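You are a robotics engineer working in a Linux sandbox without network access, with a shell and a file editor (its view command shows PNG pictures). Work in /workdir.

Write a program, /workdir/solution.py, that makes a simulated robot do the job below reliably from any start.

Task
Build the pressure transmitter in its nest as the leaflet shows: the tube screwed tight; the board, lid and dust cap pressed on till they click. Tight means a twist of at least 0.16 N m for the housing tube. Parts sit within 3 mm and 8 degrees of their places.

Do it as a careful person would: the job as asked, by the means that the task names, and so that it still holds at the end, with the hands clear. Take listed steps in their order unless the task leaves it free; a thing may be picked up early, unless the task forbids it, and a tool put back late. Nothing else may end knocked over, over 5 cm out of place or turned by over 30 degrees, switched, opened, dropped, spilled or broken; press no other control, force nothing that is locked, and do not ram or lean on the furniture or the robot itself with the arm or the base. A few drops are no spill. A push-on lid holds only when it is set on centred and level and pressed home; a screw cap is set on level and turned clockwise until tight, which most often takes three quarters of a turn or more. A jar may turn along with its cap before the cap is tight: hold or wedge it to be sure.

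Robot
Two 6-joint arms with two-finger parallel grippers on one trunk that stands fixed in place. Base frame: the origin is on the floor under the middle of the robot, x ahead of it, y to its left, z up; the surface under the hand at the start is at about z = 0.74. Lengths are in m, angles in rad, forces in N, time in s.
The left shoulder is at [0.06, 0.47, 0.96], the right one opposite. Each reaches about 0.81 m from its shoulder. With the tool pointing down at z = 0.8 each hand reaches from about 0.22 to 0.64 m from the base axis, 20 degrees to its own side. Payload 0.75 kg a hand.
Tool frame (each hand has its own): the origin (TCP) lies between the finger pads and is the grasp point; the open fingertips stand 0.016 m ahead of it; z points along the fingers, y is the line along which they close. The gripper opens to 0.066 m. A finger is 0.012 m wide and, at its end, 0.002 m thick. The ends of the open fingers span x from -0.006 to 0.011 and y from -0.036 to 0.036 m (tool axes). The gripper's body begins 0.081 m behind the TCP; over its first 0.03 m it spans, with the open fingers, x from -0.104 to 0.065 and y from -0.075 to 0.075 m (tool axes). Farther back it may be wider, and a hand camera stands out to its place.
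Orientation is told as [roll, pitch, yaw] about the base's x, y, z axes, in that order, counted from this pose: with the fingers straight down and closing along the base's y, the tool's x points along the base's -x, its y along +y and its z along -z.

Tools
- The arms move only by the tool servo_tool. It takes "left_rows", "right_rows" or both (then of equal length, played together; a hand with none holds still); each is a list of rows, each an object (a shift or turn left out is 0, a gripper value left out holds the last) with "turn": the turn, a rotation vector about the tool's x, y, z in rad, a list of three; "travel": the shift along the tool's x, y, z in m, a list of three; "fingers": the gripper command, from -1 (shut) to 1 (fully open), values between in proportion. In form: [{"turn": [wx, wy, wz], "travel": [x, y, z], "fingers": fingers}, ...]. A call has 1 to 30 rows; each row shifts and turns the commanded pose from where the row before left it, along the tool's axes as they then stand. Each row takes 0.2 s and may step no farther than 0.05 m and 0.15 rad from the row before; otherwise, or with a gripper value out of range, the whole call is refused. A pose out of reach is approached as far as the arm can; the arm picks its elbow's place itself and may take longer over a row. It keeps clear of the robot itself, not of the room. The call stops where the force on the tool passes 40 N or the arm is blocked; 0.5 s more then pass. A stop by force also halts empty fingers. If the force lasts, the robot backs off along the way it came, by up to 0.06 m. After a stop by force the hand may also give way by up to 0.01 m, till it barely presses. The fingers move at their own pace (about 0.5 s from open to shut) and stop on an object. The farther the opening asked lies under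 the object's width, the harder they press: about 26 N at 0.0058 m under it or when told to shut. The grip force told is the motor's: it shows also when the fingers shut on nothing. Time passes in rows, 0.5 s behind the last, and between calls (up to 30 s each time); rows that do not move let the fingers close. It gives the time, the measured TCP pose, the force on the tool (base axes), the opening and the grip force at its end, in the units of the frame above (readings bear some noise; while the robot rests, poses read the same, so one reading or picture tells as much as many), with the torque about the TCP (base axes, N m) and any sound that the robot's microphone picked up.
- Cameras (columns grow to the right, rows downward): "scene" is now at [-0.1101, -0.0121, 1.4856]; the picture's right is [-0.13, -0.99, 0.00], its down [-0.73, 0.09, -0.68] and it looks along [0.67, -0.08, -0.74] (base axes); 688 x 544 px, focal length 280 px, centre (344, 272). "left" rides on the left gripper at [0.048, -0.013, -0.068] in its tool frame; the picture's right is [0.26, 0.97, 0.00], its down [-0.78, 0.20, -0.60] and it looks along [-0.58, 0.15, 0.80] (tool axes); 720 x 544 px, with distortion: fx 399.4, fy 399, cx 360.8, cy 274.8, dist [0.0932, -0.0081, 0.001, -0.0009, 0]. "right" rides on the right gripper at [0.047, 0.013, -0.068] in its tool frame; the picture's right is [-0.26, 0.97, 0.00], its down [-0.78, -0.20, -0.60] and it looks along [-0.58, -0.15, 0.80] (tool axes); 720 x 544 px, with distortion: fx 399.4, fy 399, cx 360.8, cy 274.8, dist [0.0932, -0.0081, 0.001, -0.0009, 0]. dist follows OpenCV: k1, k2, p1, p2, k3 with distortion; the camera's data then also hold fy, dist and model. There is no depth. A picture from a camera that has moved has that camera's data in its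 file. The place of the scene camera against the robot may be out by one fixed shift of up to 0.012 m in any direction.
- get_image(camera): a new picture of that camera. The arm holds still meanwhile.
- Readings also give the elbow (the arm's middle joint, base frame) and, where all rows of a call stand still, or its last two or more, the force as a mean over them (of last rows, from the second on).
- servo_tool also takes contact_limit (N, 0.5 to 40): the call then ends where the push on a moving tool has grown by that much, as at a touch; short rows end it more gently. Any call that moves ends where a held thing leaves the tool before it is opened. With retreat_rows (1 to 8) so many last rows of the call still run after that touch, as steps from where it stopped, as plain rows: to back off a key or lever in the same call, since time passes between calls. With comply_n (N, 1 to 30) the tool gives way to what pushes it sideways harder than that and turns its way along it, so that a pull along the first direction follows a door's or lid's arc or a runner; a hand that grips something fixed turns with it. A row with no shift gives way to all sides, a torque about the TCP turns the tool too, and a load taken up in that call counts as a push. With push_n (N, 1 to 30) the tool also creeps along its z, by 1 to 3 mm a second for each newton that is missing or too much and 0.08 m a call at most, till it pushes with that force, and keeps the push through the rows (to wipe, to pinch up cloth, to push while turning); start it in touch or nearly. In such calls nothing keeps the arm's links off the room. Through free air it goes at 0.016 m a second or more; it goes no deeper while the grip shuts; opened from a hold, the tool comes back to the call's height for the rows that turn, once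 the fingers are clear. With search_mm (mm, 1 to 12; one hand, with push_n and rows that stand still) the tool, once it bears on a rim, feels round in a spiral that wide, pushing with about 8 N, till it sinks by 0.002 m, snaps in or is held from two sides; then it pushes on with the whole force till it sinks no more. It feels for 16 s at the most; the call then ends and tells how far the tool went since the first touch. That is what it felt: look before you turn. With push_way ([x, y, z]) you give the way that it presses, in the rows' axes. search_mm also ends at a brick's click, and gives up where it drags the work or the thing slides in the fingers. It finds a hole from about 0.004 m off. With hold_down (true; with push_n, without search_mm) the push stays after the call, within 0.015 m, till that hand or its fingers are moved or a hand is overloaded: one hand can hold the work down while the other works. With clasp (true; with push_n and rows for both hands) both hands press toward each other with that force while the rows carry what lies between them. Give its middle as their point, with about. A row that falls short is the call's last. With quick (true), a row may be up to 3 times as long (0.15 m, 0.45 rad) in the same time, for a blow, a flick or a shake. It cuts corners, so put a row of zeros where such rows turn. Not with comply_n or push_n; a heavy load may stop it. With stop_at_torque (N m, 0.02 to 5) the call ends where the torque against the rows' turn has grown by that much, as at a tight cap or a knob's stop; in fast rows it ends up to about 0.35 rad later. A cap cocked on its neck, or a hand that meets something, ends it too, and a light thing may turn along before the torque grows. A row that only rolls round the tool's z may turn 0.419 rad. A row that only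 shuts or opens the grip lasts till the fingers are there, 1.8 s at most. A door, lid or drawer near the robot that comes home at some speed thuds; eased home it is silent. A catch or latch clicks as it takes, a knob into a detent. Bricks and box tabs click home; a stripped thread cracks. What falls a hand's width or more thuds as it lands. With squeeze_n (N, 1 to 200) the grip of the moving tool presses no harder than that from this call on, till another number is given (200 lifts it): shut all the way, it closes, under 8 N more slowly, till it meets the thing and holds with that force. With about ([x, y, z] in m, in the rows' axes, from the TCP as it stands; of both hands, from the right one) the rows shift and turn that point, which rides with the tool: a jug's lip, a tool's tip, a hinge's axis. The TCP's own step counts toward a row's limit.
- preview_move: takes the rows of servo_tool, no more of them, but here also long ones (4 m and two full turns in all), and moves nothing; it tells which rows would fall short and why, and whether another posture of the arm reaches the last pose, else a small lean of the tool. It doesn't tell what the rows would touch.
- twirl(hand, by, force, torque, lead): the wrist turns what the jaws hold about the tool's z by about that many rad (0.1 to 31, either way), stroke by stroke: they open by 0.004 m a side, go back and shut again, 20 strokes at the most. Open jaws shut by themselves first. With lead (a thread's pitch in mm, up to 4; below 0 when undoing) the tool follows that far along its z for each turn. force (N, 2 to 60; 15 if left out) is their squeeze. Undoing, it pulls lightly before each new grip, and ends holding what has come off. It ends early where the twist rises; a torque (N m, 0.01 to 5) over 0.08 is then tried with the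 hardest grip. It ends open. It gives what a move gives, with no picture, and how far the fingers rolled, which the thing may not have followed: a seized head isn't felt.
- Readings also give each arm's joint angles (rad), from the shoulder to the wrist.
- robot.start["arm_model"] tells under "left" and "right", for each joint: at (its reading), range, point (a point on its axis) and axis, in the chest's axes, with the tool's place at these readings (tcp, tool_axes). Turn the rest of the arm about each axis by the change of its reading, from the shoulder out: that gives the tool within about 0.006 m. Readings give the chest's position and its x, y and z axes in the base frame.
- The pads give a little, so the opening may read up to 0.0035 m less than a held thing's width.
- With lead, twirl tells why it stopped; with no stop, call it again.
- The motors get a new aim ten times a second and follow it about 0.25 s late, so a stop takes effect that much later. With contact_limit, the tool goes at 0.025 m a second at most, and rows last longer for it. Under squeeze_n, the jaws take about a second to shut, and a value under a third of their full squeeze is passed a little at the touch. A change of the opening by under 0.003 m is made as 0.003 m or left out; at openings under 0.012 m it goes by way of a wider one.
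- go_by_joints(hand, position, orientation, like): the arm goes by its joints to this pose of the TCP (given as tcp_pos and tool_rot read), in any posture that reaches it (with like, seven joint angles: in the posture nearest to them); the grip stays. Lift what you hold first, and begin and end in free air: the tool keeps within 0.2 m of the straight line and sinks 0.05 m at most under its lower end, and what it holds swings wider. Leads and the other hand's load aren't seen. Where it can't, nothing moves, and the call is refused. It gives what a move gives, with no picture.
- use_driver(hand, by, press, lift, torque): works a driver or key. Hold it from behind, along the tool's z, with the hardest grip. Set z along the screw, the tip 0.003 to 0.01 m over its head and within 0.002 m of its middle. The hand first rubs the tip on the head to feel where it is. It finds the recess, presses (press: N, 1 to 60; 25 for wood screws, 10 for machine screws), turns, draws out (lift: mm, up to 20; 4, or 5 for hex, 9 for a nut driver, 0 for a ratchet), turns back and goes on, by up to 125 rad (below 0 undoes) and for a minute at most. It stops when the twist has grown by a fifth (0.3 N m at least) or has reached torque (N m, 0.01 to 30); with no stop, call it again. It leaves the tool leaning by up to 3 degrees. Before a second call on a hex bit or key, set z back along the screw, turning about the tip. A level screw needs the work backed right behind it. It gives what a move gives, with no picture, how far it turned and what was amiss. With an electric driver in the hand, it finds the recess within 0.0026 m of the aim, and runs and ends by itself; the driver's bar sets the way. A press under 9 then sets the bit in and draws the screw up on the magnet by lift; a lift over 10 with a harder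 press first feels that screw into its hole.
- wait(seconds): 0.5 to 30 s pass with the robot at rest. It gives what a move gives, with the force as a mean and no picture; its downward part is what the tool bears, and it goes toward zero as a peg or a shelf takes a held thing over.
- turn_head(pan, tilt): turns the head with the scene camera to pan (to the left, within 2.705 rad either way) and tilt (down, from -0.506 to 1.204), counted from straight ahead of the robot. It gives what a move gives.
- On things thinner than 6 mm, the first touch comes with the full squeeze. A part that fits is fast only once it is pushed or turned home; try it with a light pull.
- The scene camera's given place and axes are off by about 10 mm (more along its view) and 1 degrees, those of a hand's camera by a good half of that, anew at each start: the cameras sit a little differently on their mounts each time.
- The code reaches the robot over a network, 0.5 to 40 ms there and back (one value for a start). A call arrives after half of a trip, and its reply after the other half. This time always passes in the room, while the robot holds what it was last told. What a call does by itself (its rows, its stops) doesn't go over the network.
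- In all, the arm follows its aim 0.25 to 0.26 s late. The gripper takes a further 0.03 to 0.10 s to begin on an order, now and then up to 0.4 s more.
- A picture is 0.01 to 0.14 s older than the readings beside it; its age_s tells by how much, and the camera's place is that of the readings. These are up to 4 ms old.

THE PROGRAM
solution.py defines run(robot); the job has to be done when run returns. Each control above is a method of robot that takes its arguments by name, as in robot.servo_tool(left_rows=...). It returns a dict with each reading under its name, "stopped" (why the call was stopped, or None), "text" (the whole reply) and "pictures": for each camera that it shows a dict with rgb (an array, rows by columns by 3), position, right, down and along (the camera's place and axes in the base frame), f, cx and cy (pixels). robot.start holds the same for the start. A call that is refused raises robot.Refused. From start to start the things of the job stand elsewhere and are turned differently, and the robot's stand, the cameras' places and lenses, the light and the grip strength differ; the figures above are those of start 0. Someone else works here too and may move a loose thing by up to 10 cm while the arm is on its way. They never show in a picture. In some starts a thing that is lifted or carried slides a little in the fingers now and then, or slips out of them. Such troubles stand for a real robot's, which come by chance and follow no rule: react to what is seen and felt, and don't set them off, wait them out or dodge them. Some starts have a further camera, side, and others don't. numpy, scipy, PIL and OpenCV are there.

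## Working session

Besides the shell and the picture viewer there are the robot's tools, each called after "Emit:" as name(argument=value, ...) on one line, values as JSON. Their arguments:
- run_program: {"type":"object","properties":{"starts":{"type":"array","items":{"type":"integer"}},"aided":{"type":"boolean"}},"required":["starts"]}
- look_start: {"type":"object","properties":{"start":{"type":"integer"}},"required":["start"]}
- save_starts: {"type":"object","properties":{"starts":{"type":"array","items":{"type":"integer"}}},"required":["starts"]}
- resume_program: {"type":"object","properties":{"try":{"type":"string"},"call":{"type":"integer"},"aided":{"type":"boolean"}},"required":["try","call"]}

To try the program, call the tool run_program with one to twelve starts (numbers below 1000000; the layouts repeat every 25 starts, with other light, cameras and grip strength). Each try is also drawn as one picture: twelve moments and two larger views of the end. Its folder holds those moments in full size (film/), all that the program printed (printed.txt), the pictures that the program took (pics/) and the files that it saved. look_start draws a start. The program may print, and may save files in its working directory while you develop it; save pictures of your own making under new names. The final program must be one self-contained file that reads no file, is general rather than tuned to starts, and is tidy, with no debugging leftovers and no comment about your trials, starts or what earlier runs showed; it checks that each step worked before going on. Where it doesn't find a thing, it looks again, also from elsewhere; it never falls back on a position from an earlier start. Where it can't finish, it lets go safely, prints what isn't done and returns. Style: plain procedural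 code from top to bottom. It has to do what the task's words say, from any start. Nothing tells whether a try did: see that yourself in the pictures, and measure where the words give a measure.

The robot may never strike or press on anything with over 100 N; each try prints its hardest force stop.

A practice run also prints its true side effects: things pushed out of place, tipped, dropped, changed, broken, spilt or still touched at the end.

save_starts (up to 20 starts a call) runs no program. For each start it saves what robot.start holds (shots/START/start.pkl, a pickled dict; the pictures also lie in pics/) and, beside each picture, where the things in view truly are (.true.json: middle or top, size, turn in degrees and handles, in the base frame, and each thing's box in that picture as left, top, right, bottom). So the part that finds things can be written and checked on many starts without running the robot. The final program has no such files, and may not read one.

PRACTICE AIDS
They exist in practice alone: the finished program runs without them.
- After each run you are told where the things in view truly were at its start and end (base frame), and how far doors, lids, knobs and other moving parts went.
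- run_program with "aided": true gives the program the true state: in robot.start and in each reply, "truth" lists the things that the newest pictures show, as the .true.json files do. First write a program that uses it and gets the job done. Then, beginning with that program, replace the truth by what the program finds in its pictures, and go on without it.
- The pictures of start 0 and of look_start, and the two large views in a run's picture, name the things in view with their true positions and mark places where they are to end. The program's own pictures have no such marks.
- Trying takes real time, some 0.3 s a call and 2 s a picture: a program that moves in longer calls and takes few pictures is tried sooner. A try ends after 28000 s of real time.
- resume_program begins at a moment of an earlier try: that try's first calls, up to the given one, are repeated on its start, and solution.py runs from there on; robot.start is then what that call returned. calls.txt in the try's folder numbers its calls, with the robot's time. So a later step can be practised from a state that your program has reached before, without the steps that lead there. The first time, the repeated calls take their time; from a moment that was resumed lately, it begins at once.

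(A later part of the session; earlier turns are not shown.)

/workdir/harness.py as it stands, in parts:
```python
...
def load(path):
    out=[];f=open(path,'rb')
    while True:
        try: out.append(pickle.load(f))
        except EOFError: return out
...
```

```bash
cd /workdir && cat src/35_room.py && cat src/80_handle.py
```

```text
# ---------------------------------------------------------------- keeping clear
# The room is a map of heights over the bench. It includes the plate on which the arms stand.

CELL, MAP_CORNER, MAP_SIZE = 2 * MM, np.array([0.0, -0.8]), (500, 800)
CLUTTER = 0.065
PLATE_FRONT, PLATE_HEIGHT = 0.174, 0.1


def along_edges(solid, gap):
    return np.vstack([np.linspace(a, b, int(np.linalg.norm(b - a) / gap) + 2) for a, b in solid.ends])


FINGER_POINTS = along_edges(SHAPES["finger"], 9 * MM)
BODY_POINTS = along_edges(shape(block((-30, 36), (-75, 75), (-110, -81)), block((-105, -55), (-22, 22), (-135, -88)),
                                block((36, 66), (-26, 26), (-95, -64)), block((-35, 35), (-35, 35), (-230, -110))),
                          25 * MM)


def height_at(heights, places):
    cells = np.clip(np.rint((places[..., :2] - MAP_CORNER) / CELL).astype(int), 0, np.array(MAP_SIZE) - 1)
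    return heights[cells[..., 0], cells[..., 1]]


def disc_of(radius, cell=CELL):
    return cv2.getStructuringElement(cv2.MORPH_ELLIPSE, (2 * int(round(radius / cell)) + 1,) * 2)


def finger_poses(tool, width):
    return [tool @ frame(np.diag([1.0, side, 1.0]), (0, side * width / 2, 0)) for side in (-1, 1)]


def finger_points(*widths):
    return np.vstack([apply(pose, FINGER_POINTS) for width in widths for pose in finger_poses(np.eye(4), width)])


def hand_points(width):
    return np.vstack([finger_points(width), BODY_POINTS])


def height_map(skip=(), beside=None, floor=0.0):
    """The heights of the furniture, of the things but those skipped, and of the arm that another moves beside."""
    solids = [apply(pose, solid) for name, pose in state.things.items() if name not in skip
              for solid in SHAPES[name].solids]
    if beside:
        tool = tool_pose(beside)
        arm = [end + block((-1, 1), (-1, 1), (0, 10)) * 0.05 for end in (SHOULDER[beside], apply(tool, [0, 0, -0.2]))]
        solids += [np.vstack(arm), apply(tool, hand_points(OPEN))]
    heights = np.zeros(MAP_SIZE, np.float32)
    for corners in sorted(solids, key=lambda corners: corners[:, 2].max()):
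        cells = np.rint((corners[:, :2] - MAP_CORNER) / CELL).astype(np.int32)
        cv2.fillConvexPoly(heights, cv2.convexHull(cells[:, ::-1].copy()), corners[:, 2].max() - BENCH)
    return np.maximum(np.maximum(heights, state.furniture), floor)


def headroom(heights, poses, points, margin):
    """How far these points of the tool stay above what lies within a margin beside them, for each pose."""
    heights = cv2.dilate(heights, disc_of(margin))
    poses, points = poses.astype(np.float32), points.astype(np.float32)
    places = points @ np.swapaxes(poses[..., :3, :3], -1, -2) + poses[..., None, :3, 3]
    rows, columns = (np.clip((places[..., i] - float(MAP_CORNER[i])) / CELL + 0.5, 0, MAP_SIZE[i] - 1).astype(np.int16)
                     for i in (0, 1))
    return (places[..., 2] - BENCH - heights[rows, columns]).min(-1)


def moving_points(hand):
    points = hand_points(opening(hand))
    if hand in state.held:
        name, in_tool = state.held[hand]
        points = np.vstack([points, apply(in_tool, SHAPES[name].corners)])
    return points


def raised(hand, pose, lift):
    """A pose that is lifted, and drawn in as far as is needed to stay in reach."""
    out = bearing(hand, pose[:3, 3])
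    for draw in np.linspace(0, 0.6, 5) * lift:
        lifted = shift(-draw * np.cos(out), -draw * np.sin(out), lift) @ pose
        if motor_joints(hand, lifted)[2] > LOWEST[2] + 0.1:
            break
    return lifted


def way_to(hand, goal):
    """Joint goals that lead to a pose over everything in the way, lifted at both ends as far as is needed."""
    heights, points = height_map(beside=OTHER[hand], floor=CLUTTER), moving_points(hand)
    start, best = tool_pose(hand), None
    for lifts in sorted(itertools.product((0, 0.015, 0.03, 0.05, 0.08, 0.12, 0.17), repeat=2), key=sum):
        ends = [raised(hand, pose, lift) for pose, lift in zip((start, goal), lifts)]
        way = np.linspace(*(motor_joints(hand, end) for end in ends), 20)
        poses = np.array([chain(hand, true_joints(hand, joints))[0] for joints in way])
        room = headroom(heights, poses, points, 12 * MM).min()
        if way[:, 2].min() > LOWEST[2] - 0.15 and (best is None or room > best[0] + MM):
            best = room, ends
            if room > 10 * MM:
                break
    if best is None or best[0] < 0:
        return None
    first, last = best[1]
    return [motor_joints(hand, pose) for pose in (blend(start, first, 0.5), first, last, blend(last, goal, 0.5), goal)]


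def travel(hand, goal):
    """Goes to a pose by a free way.

    The friction of a nearly straight arm reads as a large force and may stop it in free air; it then goes on slowly.
    """
    for step in (0.03, 0.01, 0.01, 0.01, 0.01):
        goals = way_to(hand, goal)
        if goals and follow(hand, goals, step):
            return True
        if not goals or read_joints(hand)[2] > 0.8:
            break
    return False


def parking(hand):
    return slanted(-0.15 * SIDE[hand], 0, (0.3, 0.45 * SIDE[hand], 1.0))


def park(*hands):
    for hand in hands:
        if np.linalg.norm(tool_pose(hand)[:3, 3] - parking(hand)[:3, 3]) > 0.03 and travel(hand, parking(hand)):
            swing(hand, parking(hand))

# ---------------------------------------------------------------- picking up and setting down

def nearest_turn(name, goal, pose):
    """The goal, turned about its axis as near to a pose as the part's symmetry allows."""
    turned = change_of(inverse(goal) @ pose)[5]
    return goal @ spin(turned - (wrap(turned, PERIOD[name] * DEG) if name in PERIOD else 0))


def top_of(name):
    return apply(state.things[name], SHAPES[name].corners)[:, 2].max()


def resight(view, name):
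    """Measures a resting part again from close by. Tells whether it is still there."""
    if name in state.on_holder:
        holder = sought([view], unknown("holder", state.things["holder"], (3, 3, 2, 0.4, 0.4, 2)), things_but("holder"))
        if holder.support < 0.5:
            return False
        state.things["holder"] = holder.pose
        for rider in state.on_holder:
            state.things[rider] = holder.pose @ ON_HOLDER[rider]
        body = unknown(name, state.things[name], (0.7, 0.7, 0.3, 1, 1, 1.5))
        fit([view], [body], (4, 3, 2, 2), things_but(name))
    else:
        pose = state.things[name]
        if on_bench(name):
            pose = shift(z=BENCH - apply(pose, SHAPES[name].corners)[:, 2].min()) @ pose
        pose = aligned(view, name, pose, (0,), 16, things_but(name))[1]
        body = sought([view], at_rest(name, pose, 2, 3), things_but(name))
    if body.support < 0.35 or body.count < 30:
        return False
    state.things[name] = body.pose
    return True


def holds(hand):
    return hand in state.held and abs(opening(hand) - state.gripped[hand]) < max(2.5 * MM, 0.25 * state.gripped[hand])


def check_hold(hand):
    if not holds(hand):
        raise Lost


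def held_pose(hand):
    return tool_pose(hand) @ state.held[hand][1]


def pick(move):
    """Measures a part from above and from close by, takes it with the move's grip and lifts it."""
    def around():
        return skewed(name, state.things[name], move.skew) @ move.grip["tool"]

    def above():
        return shift(z=top_of(name) + 12 * MM - apply(around(), PINCH)[2]) @ around()

    def clear(tool, width):
        return reachable(hand, tool) and headroom(heights, tool, hand_points(width), 5 * MM) > 4 * MM

    hand, name, width = move.hand, move.name, move.grip["width"]
    heights, wide, ready = height_map((name,)), min(OPEN, width + 0.036), OPEN if move.skew else width + GAP
    wide = wide if clear(above(), wide) else ready
    start = next((tool for tool in (above() @ shift(z=-0.035), shift(z=0.02) @ above()) if clear(tool, wide)), above())
    park(OTHER[hand])
    set_fingers(hand, wide)
    if not (travel(hand, start) and resight(look(hand), name)
            and glide(hand, above(), 0.01) and resight(look(hand), name)):
        raise Lost
    set_fingers(hand, ready)
    if not (settle(hand, above()) and glide(hand, shift(z=2 * MM) @ around(), 0.008)
            and settle(hand, around(), within=0.5 * MM)):
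        raise Lost
    set_fingers(hand, 0, PARTS[name].squeeze)
    if not -4.5 * MM < opening(hand) - width < 2 * MM:
        raise Lost
    tool = tool_pose(hand)
    in_tool = inverse(tool) @ skewed(name, state.things.pop(name), move.skew)
    in_tool[1, 3] -= apply(in_tool, [0, 0, PARTS[name].height])[1]
    state.held[hand], state.gripped[hand] = (name, in_tool), opening(hand)
    state.on_holder.discard(name)
    glide(hand, shift(z=0.03) @ tool, 0.006)
    check_hold(hand)


def carry(hand, pose):
    if not travel(hand, pose @ inverse(state.held[hand][1])):
        raise Lost
    check_hold(hand)


def lower(hand, goal, near):
    """Lowers the held part along the upright through a goal pose, and returns the height that is left.

    It ends at the goal, at a click, where the part slides off to the side, or where it is held up: near the goal
    at once, higher up only after a light push.
    """
    name, in_tool = state.held[hand]
    foot, tool = in_tool[:3, 3], goal @ inverse(in_tool)
    left = lowest = -miss_of(hand, tool, foot)[2]
    clicks, stalls, known = state.clicks, 0, state.lag_change[hand]
    while left > -1.5 * MM * (PARTS[name].stop == 0) + 0.4 * MM and state.clicks == clicks:
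        if stalls >= (3 if left < near else 5):
            break
        if not inch(hand, shift(z=left - 2 * MM) @ tool, foot, (0, 0, 2, 3, 4)[stalls], stalls == 0):
            break
        miss = miss_of(hand, tool, foot)
        left = -miss[2]
        if stalls > 1 and np.linalg.norm(miss[:2]) > 3.5 * MM:
            break
        if left < lowest - 0.5 * MM:
            lowest, stalls, known = left, 0, state.lag_change[hand]
        else:
            stalls += 1
            if stalls == 2:
                state.lag_change[hand] = known
    check_hold(hand)
    return left


def let_go(hand):
    """Opens the fingers and draws them up, clear of what they held."""
    name, lift = None, 0.04
    if hand in state.held:
        name = state.held[hand][0]
        state.things[name] = held_pose(hand)
        lift = max(top_of(name) + 15 * MM - apply(tool_pose(hand), PINCH)[2], 0.02)
        del state.held[hand]
    set_fingers(hand, min(OPEN, opening(hand) + GAP))
    glide(hand, raised(hand, tool_pose(hand), lift), 0.008)


def set_down(hand, goal):
    carry(hand, shift(z=0.03) @ goal)
    glide(hand, shift(z=8 * MM) @ goal @ inverse(state.held[hand][1]), 0.008)
    lower(hand, shift(z=-3 * MM) @ goal, 9 * MM)
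    bear(hand, 0.5)
    state.relays.append(state.held[hand][0])
    let_go(hand)
```

```bash
cd /workdir && cat src/82_insert.py src/85_screw.py src/90_run.py
```

```text
# ---------------------------------------------------------------- building the stack

def watch(worker, point):
    """Brings the other hand's camera to where it sees a point past the working hand."""
    hand, tool = OTHER[worker], tool_pose(worker)
    fingers = finger_poses(tool, opening(worker))
    points = point + block((-1, 1), (-1, 1), (-1, 0.3)) * 8 * MM
    across = np.arctan2(tool[1, 0], tool[0, 0]) - bearing(hand, point)

    def sees(pose):
        eye = (pose @ state.mount[hand])[:3, 3]
        screens = [("finger", finger) for finger in fingers] + things_but("nest", *state.built)
        return np.any([hidden(name, place, eye, points) for name, place in screens], 0).mean() < 0.2

    swivel = np.clip(wrap(across, np.pi) / DEG, -15, 15)
    return (go_to_see(hand, point, 0.08, 32, swivel, floor=0.03, sees=sees)
            or go_to_see(hand, point, 0.08, 32, swivel, floor=0.03))


def fit_stack(views, body):
    """Fits a part together with the nest and the parts in it, which tie the cameras to each other."""
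    shown = [name for name in state.built if name != body.name]
    stack = [unknown(name, state.things[name], (0.25, 0.25, 0.2, 0.01, 0.01, 1)) for name in shown]
    stack.append(unknown("nest", state.things["nest"], FIXED))
    around = things_but("nest", body.name, *shown)
    cameras = fit(views, stack, (6, 4, 3), around + [(body.name, body.pose)], (0.8, 0.25))
    views = [SimpleNamespace(**{**vars(view), "pose": camera.pose}) for view, camera in zip(views, cameras)]
    body = sought(views, body, things_but(body.name))
    fit(views, [body] + stack, (3, 2, 2), around, (0.4, 0.12))
    for member in stack[:-1]:
        state.things[member.name] = member.pose
    return body


def gauge(hand):
    """Measures the held part against the stack with both cameras, and notes how it sits in the fingers."""
    name, in_tool = state.held[hand]
    views = [look(hand), look(OTHER[hand])]
    tool = views[0].tool
    axes = tool @ shift(*apply(in_tool, [0, 0, PARTS[name].height]))
    for spread in ((1.5, 0.5, 2, 1, 4, 1), (4, 1, 5, 3, 10, 3)):
        body = fit_stack(views, unknown(name, tool @ in_tool, spread, axes))
        if body.support > 0.45:
            state.held[hand] = name, inverse(tool) @ body.pose
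            return True
    return False


def aim_of(hand, lift, aside):
    """The pose that the held part is to have this far above and beside its seat."""
    name = state.held[hand][0]
    return nearest_turn(name, seat_of(name) @ shift(*aside, lift), held_pose(hand))


def line_up(hand, aside):
    """Holds the part just clear of the stack, correcting by the cameras till it hangs straight over its seat."""
    name, seen = state.held[hand][0], gauge(hand)
    for _ in range(4):
        in_tool = state.held[hand][1]
        settle(hand, aim_of(hand, PARTS[name].entry + 3 * MM, aside) @ inverse(in_tool), in_tool[:3, 3])
        check_hold(hand)
        seen = gauge(hand) or seen
        miss = change_of(inverse(aim_of(hand, 0, aside)) @ held_pose(hand))
        if np.linalg.norm(miss[:2]) < 0.8 * MM and np.linalg.norm(miss[3:]) < 1.5 * DEG:
            break
    return seen


def press(hand, strongest):
    """Bears down harder and harder till something clicks or the fingers slide, steering against any drift."""
    clicks, start, joints = state.clicks, tool_pose(hand), read_joints(hand)
    rates = jacobian(hand, joints, apply(start, PINCH))
    aim = aim_for(hand, joints, np.array([0, 1, 0, 0, 0, 0]))
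    for push in range(4, strongest + 1, 2):
        miss = miss_of(hand, start, PINCH)
        if state.clicks > clicks or miss[2] > 4 * MM or np.linalg.norm(miss[:2]) > 5 * MM:
            break
        aim += 0.7 * np.linalg.solve(rates, miss * [1, 1, 0, 1, 1, 1])
        if not play(hand, [aim + give(hand, joints, -push * UP)] * 3):
            break


def press_with_tips(hand, name):
    """Sets the shut fingertips on the top of a part and presses it home."""
    top = apply(state.things[name], [0, 0, SHAPES[name].corners[:, 2].max()])
    poses = np.array([slanted(bearing(hand, top), slant * DEG, top) @ shift(*-PINCH) @ shift(z=-1.5 * MM)
                      for slant in range(0, 50, 4)])
    tool = poses[strain(hand, poses).argmin()]
    park(OTHER[hand])
    set_fingers(hand, 0)
    if travel(hand, shift(z=0.015) @ tool) and settle(hand, shift(z=3 * MM) @ tool):
        for depth in (-1, 0.5, 2):
            inch(hand, shift(z=-depth * MM) @ tool, PINCH, learn=False)
        press(hand, 32)
        bear(hand, 1)
    glide(hand, raised(hand, tool_pose(hand), 0.03), 0.008)


def insert(hand, goal):
    """Carries the held part over its seat, lines it up, lowers it and presses it if it has to click.

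    Where it is held up on the way, it is lifted and tried again a little to one side.
    """
    name, clicks = state.held[hand][0], state.clicks
    wanted = PARTS[name]
    carry(hand, shift(z=wanted.entry + 0.014) @ goal)
    if not watch(hand, goal[:3, 3] + min(0.06, wanted.entry + 5 * MM) * UP):
        raise Stuck(f"the other hand cannot watch the {name}")
    for aside in 1.3 * MM * np.array([(0, 0), (0, 0), (-1, 0), (1, 0), (0, -1), (0, 1), (-1, -1), (1, 1), (0, 0)]):
        if not line_up(hand, aside):
            break
        left = lower(hand, aim_of(hand, wanted.stop, aside), wanted.near if wanted.clicks else 1.5 * MM)
        if left > wanted.near and gauge(hand):
            left = (held_pose(hand) - aim_of(hand, wanted.stop, aside))[2, 3]
        if left < wanted.near or state.clicks > clicks:
            if wanted.clicks and state.clicks == clicks:
                press(hand, round(0.8 * min(wanted.squeeze, 30)))
            if name != "gasket":
                bear(hand, 1)
            return let_go(hand)
        glide(hand, shift(z=wanted.entry + 6 * MM - left - wanted.stop) @ tool_pose(hand), 0.006)
    raise Lost


def inspect(name, rough):
    """Looks for a part on the stack with both cameras, and notes its pose if it is there."""
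    state.things[name] = rough
    point = middle_of(name) - 0.015 * UP
    for hand in sorted(HANDS, key=lambda hand: np.linalg.norm(tool_pose(hand)[:3, 3] - point)):
        go_to_see(hand, point, 0.09, 30, floor=0.03)
    views = [look(hand) for hand in HANDS]
    for spread in ((1, 1, 2, 2, 2, 2), (4, 4, 5, 8, 8, 8)):
        body = fit_stack(views, unknown(name, rough, spread))
        if body.support > 0.45 and body.count > 40:
            state.things[name] = body.pose
            return True
    return False


def seated(name, lift=0.0):
    """Whether a part is on its seat, or this far above it."""
    miss = change_of(inverse(nearest_turn(name, shift(z=lift) @ seat_of(name), state.things[name])) @ state.things[name])
    slack = 1.8 if name == "gasket" else 1
    return (np.linalg.norm(miss[:2]) < 2.3 * MM * slack and abs(miss[2]) < 1.6 * MM * slack
            and np.linalg.norm(miss[3:5]) < 4 * DEG * slack ** 2 and abs(miss[5]) < 4.5 * DEG)


def note_built(name):
    """Counts a part to the stack, upright and at the height of its seat."""
    pose = spin(yaw_of(state.things[name]))
    pose[:3, 3] = *middle_of(name)[:2], seat_of(name)[2, 3]
    state.things[name] = pose
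    state.built.append(name)

# ---------------------------------------------------------------- screwing

TIGHT = 0.3


def plan_strokes():
    """The hand and the tool poses of one clockwise stroke about the tube's axis."""
    top, best = apply(seat_of("tube"), [0, 0, 0.066]), (np.inf, None, None)
    heights = height_map(("tube", *state.built))
    for hand, half, slant in itertools.product(HANDS, (70, 60, 45, 30), range(0, 50, 4)):
        poses = np.array([slanted(bearing(hand, top) + angle * DEG, slant * DEG, top) @ shift(*-PINCH)
                          for angle in range(half, -half - 1, -5)])
        cost = strain(hand, poses).mean() + 40 / half
        if cost < best[0] and headroom(heights, poses, hand_points(0.052), 10 * MM).min() > 5 * MM:
            best = cost, hand, poses
    if best[1] is None:
        raise Stuck("neither hand can turn the tube")
    return best[1:]


def twist(hand):
    """The clockwise torque with which the wrist turns the fingers."""
    return np.dot(state.reply[hand + "_torque"], -tool_pose(hand)[:3, 2])


def is_tight(hand):
    """Twists at a standstill and tells whether the tube bears that."""
    for _ in range(4):
        before = tool_pose(hand)
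        bear(hand, 4, 1.5 * TIGHT)
        if twist(hand) > TIGHT and abs(change_of(tool_pose(hand) @ inverse(before))[5]) < 2 * DEG:
            return True
    return False


def screw_tube():
    """Turns the tube stroke by stroke, bearing down on it, till it is tight."""
    hand, poses = plan_strokes()
    goals = [motor_joints(hand, pose) for pose in poses]
    aims = [aim_for(hand, goal, goal - last) + give(hand, goal, -3 * UP) for last, goal in zip(goals, goals[1:])]
    park(OTHER[hand])
    set_fingers(hand, 0.052)
    if not (travel(hand, raised(hand, poses[0], 0.035)) and glide(hand, poses[0], 0.008)):
        raise Stuck("there is no free way to the tube")
    tight = False
    for _ in range(int(6 * 72 / len(aims))):
        swing(hand, poses[0])
        settle(hand, poses[0], within=1.5 * MM, tries=5)
        set_fingers(hand, 0)
        if abs(opening(hand) - PARTS["tube"].width) > 4 * MM:
            break
        tight = not play(hand, aims + aims[-1:], stop_at_torque=0.25) and is_tight(hand)
        if tight:
            bear(hand, 2)
            break
        set_fingers(hand, 0.052)
        turned = np.abs(np.array(goals) - read_joints(hand)).sum(1).argmin()
        follow(hand, goals[turned::-3] + goals[:1])
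    let_go(hand)
    return tight

# ---------------------------------------------------------------- the job

def begin(robot):
    """Clears the scene camera's view, finds the nest and calibrates both arms on it."""
    vars(state).update(
        robot=robot, reply=robot.start, clicks=0, on_holder=set(ON_HOLDER), things={}, built=[], relays=[],
        held={}, gripped={}, aim={}, seat={}, sightings=[], scene_shift=np.zeros(3),
        errors={hand: np.zeros(18) for hand in HANDS}, lag_change={hand: np.zeros((2, 6)) for hand in HANDS},
        mount={hand: inverse(read_pose(robot.start, hand)) @ view_of(robot.start["pictures"][hand]).pose
               for hand in HANDS})
    for hand in HANDS:
        state.aim[hand] = read_joints(hand)
        swing(hand, parking(hand))
    view, rough = spot_nest()
    state.things["nest"] = rough @ spin(np.pi * (np.sin(yaw_of(rough)) > 0))
    map_furniture(view)
    for hand in HANDS:
        calibrate(hand)
    refine_calibration()
    state.sightings.clear()
    state.scene_shift = (state.things["nest"] - rough)[:3, 3] * [1, 1, 0]
    map_furniture(survey())


def locate(name, last, wish):
    """Finds a part that is not in the fingers: on the stack, on the holder, where it was last, or anywhere else."""
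    if np.linalg.norm((last - seat_of(name))[:2, 3]) < 0.04:
        seat = nearest_turn(name, shift(z=PARTS[name].stop * (name == "tube")) @ seat_of(name), last)
        if inspect(name, seat):
            return
    state.things.pop(name, None)
    if name in ON_HOLDER:
        state.on_holder.add(name)
        if resight(examine("holder", state.things["holder"]) or find("holder"), name):
            return
        state.on_holder.discard(name)
        del state.things[name]
    if not examine(name, resting(name, RESTS[name][0], 0, middle_of(name, last)), wish):
        find(name, last)


def empty(hand):
    """Sets down what a hand still holds, on a free place of the mat or in its slot, and opens the hand."""
    if holds(hand):
        name, in_tool = state.held[hand]
        if name == "board":
            rests = np.array([state.things["holder"] @ ON_HOLDER[name] @ spin(angle) for angle in (0, np.pi)])
        else:
            rests = np.concatenate([free_rests(name, lean) for lean in RESTS[name][:2]])
        grip = np.array([(inverse(in_tool), opening(hand), 0)], GRIP)
        costs = np.minimum(grip_costs(hand, name, rests, grip)[:, 0], 99)
        costs += 0.01 * np.minimum(strain(hand, rests @ inverse(in_tool)), 99)
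        park(OTHER[hand])
        for rest in rests[np.argsort(costs)[:3]]:
            with contextlib.suppress(Lost):
                check_hold(hand)
                return set_down(hand, rest)
    let_go(hand)


def fasten(name, hand, clicks):
    """Finishes a part that is on the stack. Tells whether it is home."""
    if name == "tube":
        on_thread = seated(name, PARTS[name].stop) or seated(name, PARTS[name].stop / 2) or seated(name)
        return on_thread and screw_tube() and inspect(name, seat_of(name)) and seated(name)
    if PARTS[name].clicks and (seated(name) or seated(name, 2.5 * MM)):
        for _ in range(2):
            if state.clicks == clicks:
                press_with_tips(hand, name)
                inspect(name, state.things[name])
        return state.clicks > clicks
    return seated(name)


def check_stack(wish):
    """Looks at the top of the stack while that is still loose. A part that has left its seat has to be mounted again."""
    if state.built and state.built[-1] in ("port", "gasket", "cell", "carrier"):
        name = state.built.pop()
        last = state.things[name]
        try:
            locate(name, last, wish)
        except Stuck:
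            state.things[name] = last
        if seated(name):
            note_built(name)


def mount(name, wish):
    """Makes one move toward mounting a part, and looks at what came of it."""
    check_bench()
    move, clicks, lost = plan(name), state.clicks, False
    try:
        pick(move)
        (set_down if move.relay else insert)(move.hand, move.goal)
    except Lost:
        lost = move.hand in state.held
        empty(move.hand)
    locate(move.name, state.things[move.name], wish)
    if move.name == name and fasten(name, move.hand, clicks):
        note_built(name)
    elif lost and np.linalg.norm((state.things[move.name] - seat_of(name))[:2, 3]) > 0.03:
        check_stack(wish)


def missing():
    return [name for name in PARTS if name not in state.built]


def run(robot):
    try:
        begin(robot)
        take_stock()
        for wish in VIEWPOINTS * 12:
            if missing():
                mount(missing()[0], wish)
    except (Stuck, robot.Refused) as reason:
        print(f"Stopped: {reason}.")
        for hand in list(state.held):
            empty(hand)
    park(*HANDS)
    print(f"Not done: {', '.join(missing())}." if missing() else "The transmitter is built.")
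```

```bash
cd /workdir && cat exp.py && cat full.py && cat harness.py && ls runs/047_start92 && sed -n 165,200p runs/047_start92/calls.txt | cut -c1-250
```

```text
import sys; sys.path.insert(0,'/workdir')
import core as c, harness as H, numpy as np, pickle, traceback
from core import *
def run(robot):
    H.restore(c,robot,'/workdir/runs/046_start92/ck_167.pkl');state.reply=robot.start;H.instrument(c);H.trace(c,*H.ALL)
    try:
        c.insert('right',nearest_turn('port',seat_of('port'),held_pose('right')))
        c.locate('port',state.things['port'],VIEWPOINTS[0])
    except Exception: H.log(traceback.format_exc())
import sys; sys.path.insert(0,'/workdir')
import core as c, harness as H, traceback, time, shutil
def run(robot):
    shutil.copy('/workdir/core.py','core_used.py')
    r=H.Logged(robot);c.state.robot=r;t=time.time()
    H.instrument(c);H.trace(c,*H.ALL)
    try: c.run(r)
    except Exception: H.log(traceback.format_exc());traceback.print_exc()
    H.log('END',c.state.built,r.n,'calls',round(time.time()-t),'s; clock',c.state.reply['clock'])
"""Development harness: logs replies for replay, draws fits, keeps checkpoints."""
import pickle, cv2, numpy as np, sys, time, os, zlib
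np.set_printoptions(precision=2,suppress=True,linewidth=220)
class Logged:
    def __init__(s,robot,n=0):
        s.robot=robot;s.start=robot.start;s.Refused=robot.Refused;s.n=n;s.f=open('replies.pkl','wb');s.truth={}
        s.keep('start',{},robot.start)
    def keep(s,name,kw,r):
        if isinstance(r,dict) and 'pictures' in r and name not in('get_image','start'): r={k:v for k,v in r.items() if k!='pictures'}
        pickle.dump((name,kw,r,),s.f);s.f.flush()
        if isinstance(r,dict):
            t=r.get('truth') or []
            for x in (t['things'] if isinstance(t,dict) else t): s.truth[x['name']]=x
    def __getattr__(s,name):
        def call(**kw):
            s.n+=1
            try: r=getattr(s.robot,name)(**kw)
            except s.Refused as e:
                s.keep(name,kw,str(e));print('REFUSED',name,e);raise
            s.keep(name,kw,r)
            if isinstance(r,dict) and 'heard:' in r.get('text',''): log(s.n,'HEARD',r['text'].partition('heard:')[2].split('\n')[0])
            return r
        return call
def load(path):
    out=[];f=open(path,'rb')
    while True:
        try: out.append(pickle.load(f))
        except EOFError: return out
class Replay:
    class Refused(Exception): pass
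        s.log=load(path);s.start=s.log[0][2];s.i=0
    def __getattr__(s,name):
        def call(**kw):
            s.i+=1
            if s.i>=len(s.log): raise SystemExit('end of log')
            n,k,r=s.log[s.i]
            if n!=name: raise SystemExit(f'replay differs at {s.i}: {n} vs {name}')
            if isinstance(r,str): raise s.Refused(r)
            return r
        return call
def overlay(c,view,bodies,pose=None,screens=(),size=None,scale=1):
    from types import SimpleNamespace
    v=SimpleNamespace(**vars(view));v.pose=view.pose if pose is None else pose
    im=v.rgb[...,::-1].copy();x0=y0=0
    if size:
        m=c.pixels_of(v,c.middle_of(*bodies[0]));x0=int(np.clip(m[0]-size/2,0,im.shape[1]-size));y0=int(np.clip(m[1]-size/2,0,im.shape[0]-size));im=im[y0:y0+size,x0:x0+size]
    im=cv2.resize(im,None,fx=scale,fy=scale,interpolation=cv2.INTER_CUBIC)
    for i,(n,p) in enumerate(bodies):
        pts,ways=c.outline(v,n,p,[b for j,b in enumerate(bodies) if j!=i]+list(screens),4)
        if not len(pts): continue
        px,ac=c.edge_pixels(v,pts,ways);off,cl=c.snap(v,px,ac,2)
        for q,o,k in zip(px,off,cl):
            q=((q-[x0,y0]+.5)*scale-.5).round().astype(int);cv2.circle(im,(int(q[0]),int(q[1])),1 if scale>1 else 0,(0,255,255) if k>.1 and abs(o)<1 else (255,0,255),-1)
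    return im[::-1,::-1].copy()
def instrument(c):
    fit=c.fit;os.makedirs('fits',exist_ok=True)
    def drawn(views,bodies,*a,**k):
        cams=fit(views,bodies,*a,**k);drawn.n+=1
        if getattr(c.state,'quiet',False) or sys._getframe(1).f_code.co_name=='sought' or (sys._getframe(1).f_code.co_name=='fit_stack' and a[0][0]==6) or sys._getframe(1).f_code.co_name=='place_camera': return cams
        ims=[overlay(c,v,[(b.name,b.pose) for b in bodies],cam.pose,k.get('screens',()),320,2) for v,cam in zip(views,cams)]
        im=np.hstack(ims);cv2.putText(im,' '.join(f'{b.name} {b.support:.2f}/{b.count}' for b in bodies),(5,20),0,.6,(0,255,255),2)
        cv2.imwrite(f'fits/{c.state.robot.n:04d}_{drawn.n:03d}_{bodies[0].name}.jpg',im);return cams
    drawn.n=0;c.fit=drawn
    sought=c.sought
    def shown(views,body,screens):
        b=sought(views,body,screens);drawn.n+=1
        if sys._getframe(1).f_code.co_name!='fit_stack':
            im=np.hstack([overlay(c,v,[(b.name,b.pose)],None,screens,320,2) for v in views]);cv2.putText(im,f'{b.name} {b.support:.2f}/{b.count}',(5,20),0,.6,(0,255,255),2)
            cv2.imwrite(f'fits/{c.state.robot.n:04d}_{drawn.n:03d}_{b.name}.jpg',im)
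        return b
    c.sought=shown
def checkpoint(c,tag):
    d={k:v for k,v in vars(c.state).items() if k!='robot'};d['sightings']=[type(v)(**{k:x for k,x in vars(v).items() if k in('hand','joints','seen_from','white')}) for v in d['sightings']];d['reply']={k:v for k,v in d['reply'].items() if k!='pictures'}
    pickle.dump((c.state.robot.n,d),open(f'ck_{tag}.pkl','wb'));log(f'== checkpoint {tag} after call {c.state.robot.n}')
def restore(c,robot,path):
    n,d=pickle.load(open(path,'rb'));c.state.relays=[];vars(c.state).update(d);c.state.robot=Logged(robot,n)
NAMES={'pressure port':'port','sealing gasket':'gasket','measuring cell':'cell','board carrier':'carrier','circuit board':'board','housing tube':'tube','connector lid':'lid','dust cap':'cap','parts holder':'holder','transmitter leaflet':'leaflet'}
LOG=None
def log(*a):
    global LOG
    if LOG is None: LOG=open('log.txt','w')
    print(*a,file=LOG,flush=True)
def compare(c,truth,out=print):
    for t in truth.values():
        n=NAMES.get(t['name'])
        if n in c.state.things:
            p=c.state.things[n];lean=np.degrees(c.lean_of(p));yaw=np.degrees(c.yaw_of(p) if lean<45 else np.arctan2(p[1,2],p[0,2]))
            per=360 if lean>45 else c.PERIOD.get(n,1e-9)
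            out(f"{n:8s}",np.array(t['centre']),(c.middle_of(n)-t['centre'])*1000,'lean %.1f/%s'%(lean,t['tilt']),'dyaw %.1f'%c.wrap(yaw-t['yaw'],per))

def rel(c,nm,pose):
    return (c.change_of(c.inverse(c.nearest_turn(nm,c.seat_of(nm),pose))@pose)*1000).round(1)
def truth_of(c,nm):
    for k,t in c.state.robot.truth.items():
        if NAMES.get(k)==nm: return f"TRUE {(np.array(t['centre'])*1000).round().astype(int)} yaw {t['yaw']} tilt {t['tilt']}"
    return ''
def trace(c,*names):
    for n in names:
        def wrap(f,n):
            def g(*a,**k):
                st=c.state;h=a[0] if a and isinstance(a[0],str) and a[0] in c.HANDS else a[0].hand if n=='pick' else None;x='';n0=st.robot.n
                try: r=f(*a,**k)
                except (c.Lost,c.Stuck) as e:
                    log(st.robot.n,n,h or '','RAISED',repr(e),f'w{c.opening(h)*1000:.1f}' if h else '');raise
                if n=='settle': x=f"{st.robot.n-n0} calls {(c.miss_of(a[0],a[1],a[2] if len(a)>2 else c.PINCH)*1000).round(1)}"
                if n=='inch': x=f"{(c.miss_of(a[0],a[1],a[2])*1000).round(1)} z{c.apply(c.tool_pose(h),a[2])[2]*1000:.1f} push {a[3] if len(a)>3 else 0:.0f} F{st.reply[h+'_wrist_force']} w{c.opening(h)*1000:.1f}"
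                if n=='bear': x=f"{a[1:]} z{c.apply(c.tool_pose(h),c.PINCH)*1000} F{st.reply[h+'_wrist_force']} twist {c.twist(h):.2f} w{c.opening(h)*1000:.1f}"
                if n=='lower': x=f"{st.robot.n-n0} calls left {r*1000:.1f}";
                if n=='gauge':
                    nm=st.held[h][0];x=f"rel {rel(c,nm,c.held_pose(h))} intool {c.apply(st.held[h][1],[0,0,c.PARTS[nm].height])*1000} axis {(st.held[h][1][:3,2]*1000).round()} sup {st.support:.2f}"
                if n=='fit_stack': st.support=r.support;return r
                if n=='inspect': x=f"{a[0]} rel {rel(c,a[0],st.things[a[0]])} sup {st.support:.2f} {truth_of(c,a[0])}"
                if n=='set_fingers':
                    if a[1]>0: return r
                    x=f"-> {c.opening(h)*1000:.1f} {st.reply[h+'_gripper_force']}N"
                if n in('resight','examine','find'):
                    nm=a[1] if n=='resight' else a[0];x=f"{nm} {bool(r)} "+(f"{c.middle_of(nm)*1000} lean {np.degrees(c.lean_of(st.things[nm])):.0f} " if nm in st.things else '')+truth_of(c,nm)
                if n=='plan': x=f"{r.name} cost {r.cost:.2f} {r.hand} relay {r.relay} q {c.solve_joints(r.hand,st.things[r.name]@r.grip['tool'])} {c.solve_joints(r.hand,r.goal@r.grip['tool'])} w{r.grip['width']*1000:.0f} skew {r.skew:.2f}"
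                if n in('travel','glide','play') and r: return r
                if n=='play': x=st.reply['stopped'][:110]
                if n in('fasten','note_built'): x=a[0]
                log(st.robot.n,n,h or '',r if isinstance(r,(bool,np.bool_)) and n!='resight' else '',x)
                if n=='note_built': checkpoint(c,a[0])
                if n=='take_stock': compare(c,st.robot.truth,log);checkpoint(c,'stock')
                return r
            return g
        setattr(c,n,wrap(getattr(c,n),n))
ALL='inch settle bear lower gauge fit_stack inspect set_fingers resight examine find plan travel glide play watch pick line_up insert set_down empty press_with_tips is_tight screw_tube fasten note_built take_stock'.split()
def tv(c,r,name):
    r.get_image(camera='scene')
    for k,t in r.truth.items():
        if NAMES.get(k) in name: log('TRUTH',k,t['centre'],t['yaw'],t['tilt'],t.get('foot_top_z'))
calls.txt
film
film.png
fits
log.txt
pics
printed.txt
replies.pkl
solution.py
165 265.9 s servo_tool
166 267.4 s servo_tool
167 269.9 s servo_tool
168 271.1 s servo_tool
169 277.8 s servo_tool
170 280.1 s servo_tool
171 284.7 s servo_tool
172 284.7 s get_image
173 284.8 s get_image
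174 286.4 s servo_tool
175 287.3 s servo_tool
176 288.2 s servo_tool
177 289.2 s servo_tool
178 290.1 s servo_tool
179 291.0 s servo_tool
180 292.0 s servo_tool
181 292.9 s servo_tool
182 293.8 s servo_tool
183 294.8 s servo_tool
184 295.7 s servo_tool
185 296.6 s servo_tool
186 297.6 s servo_tool
187 298.5 s servo_tool
188 299.4 s servo_tool
189 300.3 s servo_tool
190 301.3 s servo_tool
191 302.2 s servo_tool
192 303.3 s servo_tool
193 304.3 s servo_tool
194 305.2 s servo_tool
195 305.2 s get_image
196 305.3 s get_image
197 306.9 s servo_tool
198 307.8 s servo_tool
199 308.8 s servo_tool
200 309.7 s servo_tool
```

```bash
cd /workdir && head -40 runs/047_start92/log.txt | cut -c1-200; python3 - <<'E'
import harness as H, numpy as np
L=H.load('runs/047_start92/replies.pkl')
for i,(n,k,r) in enumerate(L[:10]):
    if isinstance(r,dict):
        print(i+167,n,{a:(len(b) if isinstance(b,list) else b) for a,b in k.items()}); print('   ',r.get('text','')[:900].replace('\n',' | '))
E
```

```text
168 play right False stopped in row 3 (right hand): the force on the tool passed its limit at 40 N (the readings are from after the
171 watch right True 
173 gauge right True rel [  5.2   2.3  48.7  18.3 -34.5   0.3] intool [ 1.94 -0.16 13.78] axis [-201.   -4. -980.] sup 0.71
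174 inch right True [ -4.9  -7.9 -27.  -35.3  25.   -0.7] z804.5 push 0 F[-8.1, -9.2, -2.9] w40.7
175 inch right True [ -1.9  -3.6 -25.8 -18.8  10.3   9.3] z803.3 push 0 F[-1.5, -0.7, -3.9] w40.7
176 inch right True [ -2.3  -3.7 -24.9 -19.1  13.8   1.2] z802.4 push 0 F[4.6, 5.0, -1.8] w40.7
177 inch right True [ -1.3  -3.1 -24.5 -16.4  10.7   0.8] z802.0 push 0 F[-4.3, -4.0, -2.0] w40.7
178 inch right True [ -1.2  -3.1 -24.4 -15.9  10.5   0.4] z801.9 push 0 F[2.5, 1.8, -0.8] w40.7
179 inch right True [ -1.   -2.3 -22.4 -15.3  10.4  -0.3] z799.9 push 0 F[4.1, 3.1, -1.1] w40.7
180 inch right True [ -3.4  -4.2 -22.8 -24.3  19.7  -0.9] z800.3 push 0 F[-0.4, -0.7, -0.3] w40.7
181 inch right True [ -1.5  -0.7 -20.2 -10.2  14.6  -2.4] z797.7 push 0 F[-5.8, -6.7, -0.7] w40.7
182 inch right True [ -1.1  -3.4 -19.5 -18.2   9.4  -2.3] z797.0 push 0 F[-8.6, -8.9, -1.9] w40.7
183 inch right True [ -1.3  -1.7 -17.6 -11.5  12.1  -4.9] z795.1 push 0 F[0.7, 1.8, 0.1] w40.7
184 inch right True [ -3.8  -3.7 -15.2 -21.2  21.9  -3.5] z792.7 push 0 F[2.7, 2.0, 0.7] w40.7
185 inch right True [ -1.3  -2.8 -13.2 -16.6  11.2  -3.3] z790.7 push 0 F[-1.8, -3.2, -1.5] w40.7
186 inch right True [ -1.1  -0.6 -11.1  -8.8  12.5  -5.6] z788.6 push 0 F[2.2, 1.5, 1.0] w40.7
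187 inch right True [ -0.7  -3.2  -9.7 -12.5   3.5  -5.9] z787.2 push 0 F[-9.4, -11.0, -1.7] w40.7
188 inch right True [-0.8 -0.8 -7.3 -4.5  4.2  1.3] z784.8 push 0 F[-1.5, -2.1, -1.1] w40.7
189 inch right True [ -4.1  -5.1  -5.8 -22.9  19.1   0.2] z783.3 push 0 F[-2.7, -3.0, -0.5] w40.7
190 inch right True [ -1.   -2.   -3.8 -10.6   6.8  -0.2] z781.3 push 0 F[0.0, 1.5, -0.8] w40.7
191 inch right True [-1.1 -0.1 -2.8 -3.5  8.4 -1. ] z780.3 push 0 F[2.2, 1.8, -1.3] w40.7
192 bear right True (0,) z[448.37 -52.14 806.06] F[10.1, 10.9, -7.0] twist 0.00 w40.7
193 inch right True [-0.9 -2.1 -7.2 -7.7  2.5 -3.3] z784.7 push 0 F[-9.0, -9.8, -2.0] w40.7
194 inch right True [ -1.6  -1.6   0.  -14.7  11.3  -4.2] z777.5 push 0 F[2.3, 1.3, -0.2] w40.7
194 settle right True 21 calls [ -1.6  -1.6   0.  -14.7  11.3  -4.2]
196 gauge right True rel [ 1.9  0.4 28.   5.6 -9.3  5.1] intool [ 2.09 -0.23 13.77] axis [-209.   -7. -978.] sup 0.74
197 inch right True [ 1.3  1.7  0.  -3.5  1.  -5.4] z777.4 push 0 F[12.2, 12.1, -6.9] w40.7
198 inch right True [-0.6  1.2 -2.3 -3.5  4.2  4.1] z779.8 push 0 F[-7.4, -8.4, -1.9] w40.7
199 inch right True [-1.9 -0.1 -3.8 -6.4  8.3  0.6] z781.3 push 0 F[-7.7, -8.4, -2.5] w40.7
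200 inch right True [ -1.1  -4.   -4.  -19.4  10.    1.4] z781.5 push 0 F[2.1, 1.1, -1.0] w40.7
201 inch right True [-0.3  0.7 -1.5 -1.8  8.9 -6.4] z779.0 push 0 F[0.9, 1.2, -2.4] w40.7
202 inch right True [ 0.2 -1.2 -2.6 -8.3  5.3 -0.4] z780.1 push 0 F[-7.3, -7.7, -3.2] w40.7
203 inch right True [-2.2 -1.6 -6.9 -5.  10.1 -0.9] z784.4 push 0 F[-9.6, -9.5, -2.1] w40.7
204 inch right True [ 0.3 -0.7 -4.1 -3.7  2.4  0.8] z781.6 push 0 F[-0.6, -0.5, -0.4] w40.7
205 inch right True [ -5.3  -4.4  -5.1 -19.3  26.2   1.2] z782.6 push 0 F[0.4, 0.2, 0.0] w40.7
206 inch right True [ 0.2 -1.  -3.2 -5.4  3.5  2.9] z780.7 push 0 F[-2.7, -2.4, -0.7] w40.7
207 inch right True [ -4.1  -5.2  -4.2 -23.9  20.5   8.2] z781.7 push 0 F[1.8, 1.6, -0.7] w40.7
208 inch right True [-0.4 -1.5 -3.  -8.4  5.5  7.1] z780.5 push 0 F[2.5, 0.6, -1.1] w40.7
209 inch right True [-0.7 -0.5 -2.3 -6.1  6.5 -3.8] z779.8 push 0 F[2.5, 3.2, -0.5] w40.7
210 bear right True (0,) z[448.03 -51.87 805.85] F[11.2, 10.0, -6.9] twist 0.00 w40.7
167 start {}
    clock: 269.9 | left_tcp_pos: [0.3016, 0.4518, 1.0031] | left_tool_rot: [0.018, -0.009, -0.129] | left_wrist_force: [0.8, 0.7, 1.0] | left_torque: [0.01, 0.03, 0.01] | left_opening: 0.066 | left_gripper_force: 0.1 | left_joint angles: [0.089, -0.374, 0.0, 2.14, -0.017, 1.367, -0.037] | left_elbow: [0.0059, 0.4752, 1.261] | right_tcp_pos: [0.3577, 0.0981, 0.8161] | right_tool_rot: [-0.005, -0.231, 1.024] | right_wrist_force: [1.9, 3.4, -9.7] | right_torque: [0.24, -0.06, -0.01] | right_opening: 0.0407 | right_gripper_force: 25.2 | right_joint angles: [1.094, 1.134, 0.0, 0.511, -0.023, 1.267, 0.073] | right_elbow: [0.1961, -0.2062, 1.0329] | right joints allow a turn about the tool's z of: [2.967, -3.142] | chest position: [-0.0001, -0.0001, 0.9599] | chest axes: [[1.0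, 0.0, 0.0], [0.0, 1.0, 0.0], [0.0, 0.0, 1.0]] | head pan, tilt: [-0.002, 0.949]
168 servo_tool {'right_rows': 12}
    clock: 271.1 | left_tcp_pos: [0.3016, 0.4518, 1.0031] | left_tool_rot: [0.018, -0.009, -0.129] | left_wrist_force: [-0.2, -0.4, -1.1] | left_torque: [0.02, 0.01, 0.0] | left_opening: 0.066 | left_gripper_force: 0.0 | left_joint angles: [0.089, -0.374, 0.0, 2.14, -0.017, 1.367, -0.037] | left_elbow: [0.0059, 0.4752, 1.261] | right_tcp_pos: [0.3521, 0.0886, 0.8047] | right_tool_rot: [-0.007, -0.183, 1.028] | right_wrist_force: [-8.3, -14.3, -1.0] | right_torque: [-0.17, 0.01, 0.02] | right_opening: 0.0407 | right_gripper_force: 25.3 | right_joint angles: [1.094, 1.122, 0.0, 0.565, -0.019, 1.271, 0.07] | right_elbow: [0.196, -0.207, 1.0359] | right joints allow a turn about the tool's z of: [2.967, -3.142] | chest position: [-0.0001, -0.0001, 0.9599] | chest axes: [[1.0, 0.0, 0.0], [0.0, 1.0, 0.0], [0.0, 0.0, 1.0]] | head pan, tilt: [-0.002, 0.949] | stops so far: 1, the hardest at 40 N | stopped in row 3 (right hand): the force on t
169 servo_tool {'right_rows': 30}
    clock: 277.8 | left_tcp_pos: [0.3016, 0.4518, 1.0031] | left_tool_rot: [0.018, -0.009, -0.129] | left_wrist_force: [0.3, 0.1, -0.8] | left_torque: [0.01, 0.02, -0.02] | left_opening: 0.066 | left_gripper_force: 0.1 | left_joint angles: [0.089, -0.374, 0.0, 2.14, -0.017, 1.367, -0.037] | left_elbow: [0.0059, 0.4752, 1.261] | right_tcp_pos: [0.4428, -0.0287, 0.8791] | right_tool_rot: [-0.01, -0.26, 1.053] | right_wrist_force: [13.3, 13.9, -5.2] | right_torque: [-0.2, 0.08, 0.0] | right_opening: 0.0407 | right_gripper_force: 24.9 | right_joint angles: [0.841, 0.721, 0.0, 1.1, 0.051, 1.066, -0.229] | right_elbow: [0.222, -0.2887, 1.1461] | right joints allow a turn about the tool's z of: [3.142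, -2.793] | chest position: [-0.0001, -0.0001, 0.9599] | chest axes: [[1.0, 0.0, -0.0001], [0.0, 1.0, 0.0], [0.0001, 0.0, 1.0]] | head pan, tilt: [-0.002, 0.949] | stops so far: 1, the hardest at 40 N
170 servo_tool {'right_rows': 9}
    clock: 280.1 | left_tcp_pos: [0.3016, 0.4518, 1.0031] | left_tool_rot: [0.018, -0.009, -0.129] | left_wrist_force: [-1.0, -0.3, 0.2] | left_torque: [0.01, 0.02, 0.03] | left_opening: 0.066 | left_gripper_force: 0.0 | left_joint angles: [0.089, -0.374, 0.0, 2.14, -0.017, 1.367, -0.037] | left_elbow: [0.0059, 0.4752, 1.261] | right_tcp_pos: [0.4506, -0.0435, 0.8424] | right_tool_rot: [-0.014, -0.262, 1.059] | right_wrist_force: [0.6, -0.2, 1.1] | right_torque: [-0.17, 0.19, 0.02] | right_opening: 0.0407 | right_gripper_force: 25.2 | right_joint angles: [0.813, 0.742, 0.0, 1.187, 0.059, 0.956, -0.274] | right_elbow: [0.2299, -0.291, 1.141] | right joints allow a turn about the tool's z of: [3.316, -2.793] | chest position: [-0.0001, -0.0001, 0.9599] | chest axes: [[1.0, 0.0, 0.0], [0.0, 1.0, 0.0], [0.0, 0.0, 1.0]] | head pan, tilt: [-0.002, 0.949] | stops so far: 1, the hardest at 40 N
171 servo_tool {'left_rows': 20}
    clock: 284.7 | left_tcp_pos: [0.3623, 0.081, 0.8452] | left_tool_rot: [-0.005, -0.56, -1.188] | left_wrist_force: [-2.4, 2.9, 2.4] | left_mean force: [-3.38, 3.93, 2.32] | left_torque: [0.12, 0.19, -0.16] | left_opening: 0.066 | left_gripper_force: 0.0 | left_joint angles: [0.833, 0.389, 0.0, 1.915, 0.567, 0.361, -0.841] | left_elbow: [0.173, 0.3451, 1.215] | right_tcp_pos: [0.4501, -0.0436, 0.8409] | right_tool_rot: [-0.014, -0.26, 1.059] | right_wrist_force: [2.1, 1.4, 0.2] | right_mean force: [1.82, 1.76, 0.08] | right_torque: [-0.15, 0.18, 0.0] | right_opening: 0.0407 | right_gripper_force: 25.0 | right_joint angles: [0.813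, 0.744, 0.0, 1.189, 0.059, 0.955, -0.274] | right_elbow: [0.2299, -0.291, 1.1402] | left joints allow a turn about the tool's z of: [2.269, -3.84] | chest position: [-0.0001, -0.0001, 0.9599] | chest axes: [[1.0, 0.0, 0.0], [0.0, 1.0, 0.0], [0.0, 0.0, 1.0]] | head pan, tilt: [-0.002, 0.949] | stops so far: 1,
172 get_image {'camera': 'right'}
    taken
173 get_image {'camera': 'left'}
    taken
174 servo_tool {'right_rows': 2}
    clock: 286.4 | left_tcp_pos: [0.3625, 0.0809, 0.8454] | left_tool_rot: [-0.006, -0.562, -1.188] | left_wrist_force: [-3.3, 2.5, 1.9] | left_torque: [0.14, 0.15, -0.12] | left_opening: 0.066 | left_gripper_force: 0.0 | left_joint angles: [0.833, 0.389, 0.0, 1.915, 0.567, 0.361, -0.841] | left_elbow: [0.1741, 0.345, 1.2149] | right_tcp_pos: [0.4514, -0.0404, 0.8472] | right_tool_rot: [-0.017, -0.264, 1.061] | right_wrist_force: [-8.1, -9.2, -2.9] | right_torque: [0.23, -0.16, -0.01] | right_opening: 0.0407 | right_gripper_force: 25.0 | right_joint angles: [0.815, 0.745, 0.0, 1.166, 0.056, 0.972, -0.269] | right_elbow: [0.2291, -0.2901, 1.14] | right joints allow a turn about the tool's z of: [3.316, -2.793] | chest position: [-0.0001, -0.0001, 0.9599] | chest axes: [[1.0, 0.0, 0.0], [0.0, 1.0, 0.0], [0.0, 0.0, 1.0]] | head pan, tilt: [-0.002, 0.949] | stops so far: 1, the hardest at 40 N
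175 servo_tool {'right_rows': 2}
    clock: 287.3 | left_tcp_pos: [0.3626, 0.0808, 0.8454] | left_tool_rot: [-0.006, -0.562, -1.188] | left_wrist_force: [-2.7, 3.3, 1.4] | left_torque: [0.1, 0.11, -0.13] | left_opening: 0.066 | left_gripper_force: 0.1 | left_joint angles: [0.833, 0.389, 0.0, 1.913, 0.567, 0.361, -0.841] | left_elbow: [0.1741, 0.345, 1.2149] | right_tcp_pos: [0.4491, -0.044, 0.846] | right_tool_rot: [-0.012, -0.242, 1.049] | right_wrist_force: [-1.5, -0.7, -3.9] | right_torque: [0.19, -0.11, -0.01] | right_opening: 0.0407 | right_gripper_force: 25.1 | right_joint angles: [0.815, 0.745, 0.0, 1.166, 0.052, 0.993, -0.257] | right_elbow: [0.2291, -0.2901, 1.14] | right joints allow a turn about the tool's z of: [3.316, -2.793] | chest position: [-0.0001, -0.0001, 0.9599] | chest axes: [[1.0, 0.0, 0.0], [0.0, 1.0, 0.0], [0.0, 0.0, 1.0]] | head pan, tilt: [-0.002, 0.949] | stops so far: 1, the hardest at 40 N
176 servo_tool {'right_rows': 2}
    clock: 288.2 | left_tcp_pos: [0.3627, 0.0807, 0.8455] | left_tool_rot: [-0.006, -0.562, -1.188] | left_wrist_force: [-1.5, 1.8, 1.1] | left_torque: [0.09, 0.14, -0.1] | left_opening: 0.066 | left_gripper_force: 0.0 | left_joint angles: [0.833, 0.389, 0.0, 1.913, 0.567, 0.361, -0.841] | left_elbow: [0.1741, 0.345, 1.2149] | right_tcp_pos: [0.4494, -0.0439, 0.845] | right_tool_rot: [-0.016, -0.244, 1.059] | right_wrist_force: [4.6, 5.0, -1.8] | right_torque: [-0.16, 0.13, -0.04] | right_opening: 0.0407 | right_gripper_force: 24.8 | right_joint angles: [0.815, 0.745, 0.0, 1.169, 0.052, 0.988, -0.265] | right_elbow: [0.2291, -0.2901, 1.14] | right joints allow a turn about the tool's z of: [3.316, -2.793] | chest position: [-0.0001, -0.0001, 0.9599] | chest axes: [[1.0, 0.0, 0.0], [0.0, 1.0, 0.0], [0.0, 0.0, 1.0]] | head pan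, tilt: [-0.002, 0.949] | stops so far: 1, the hardest at 40 N
```

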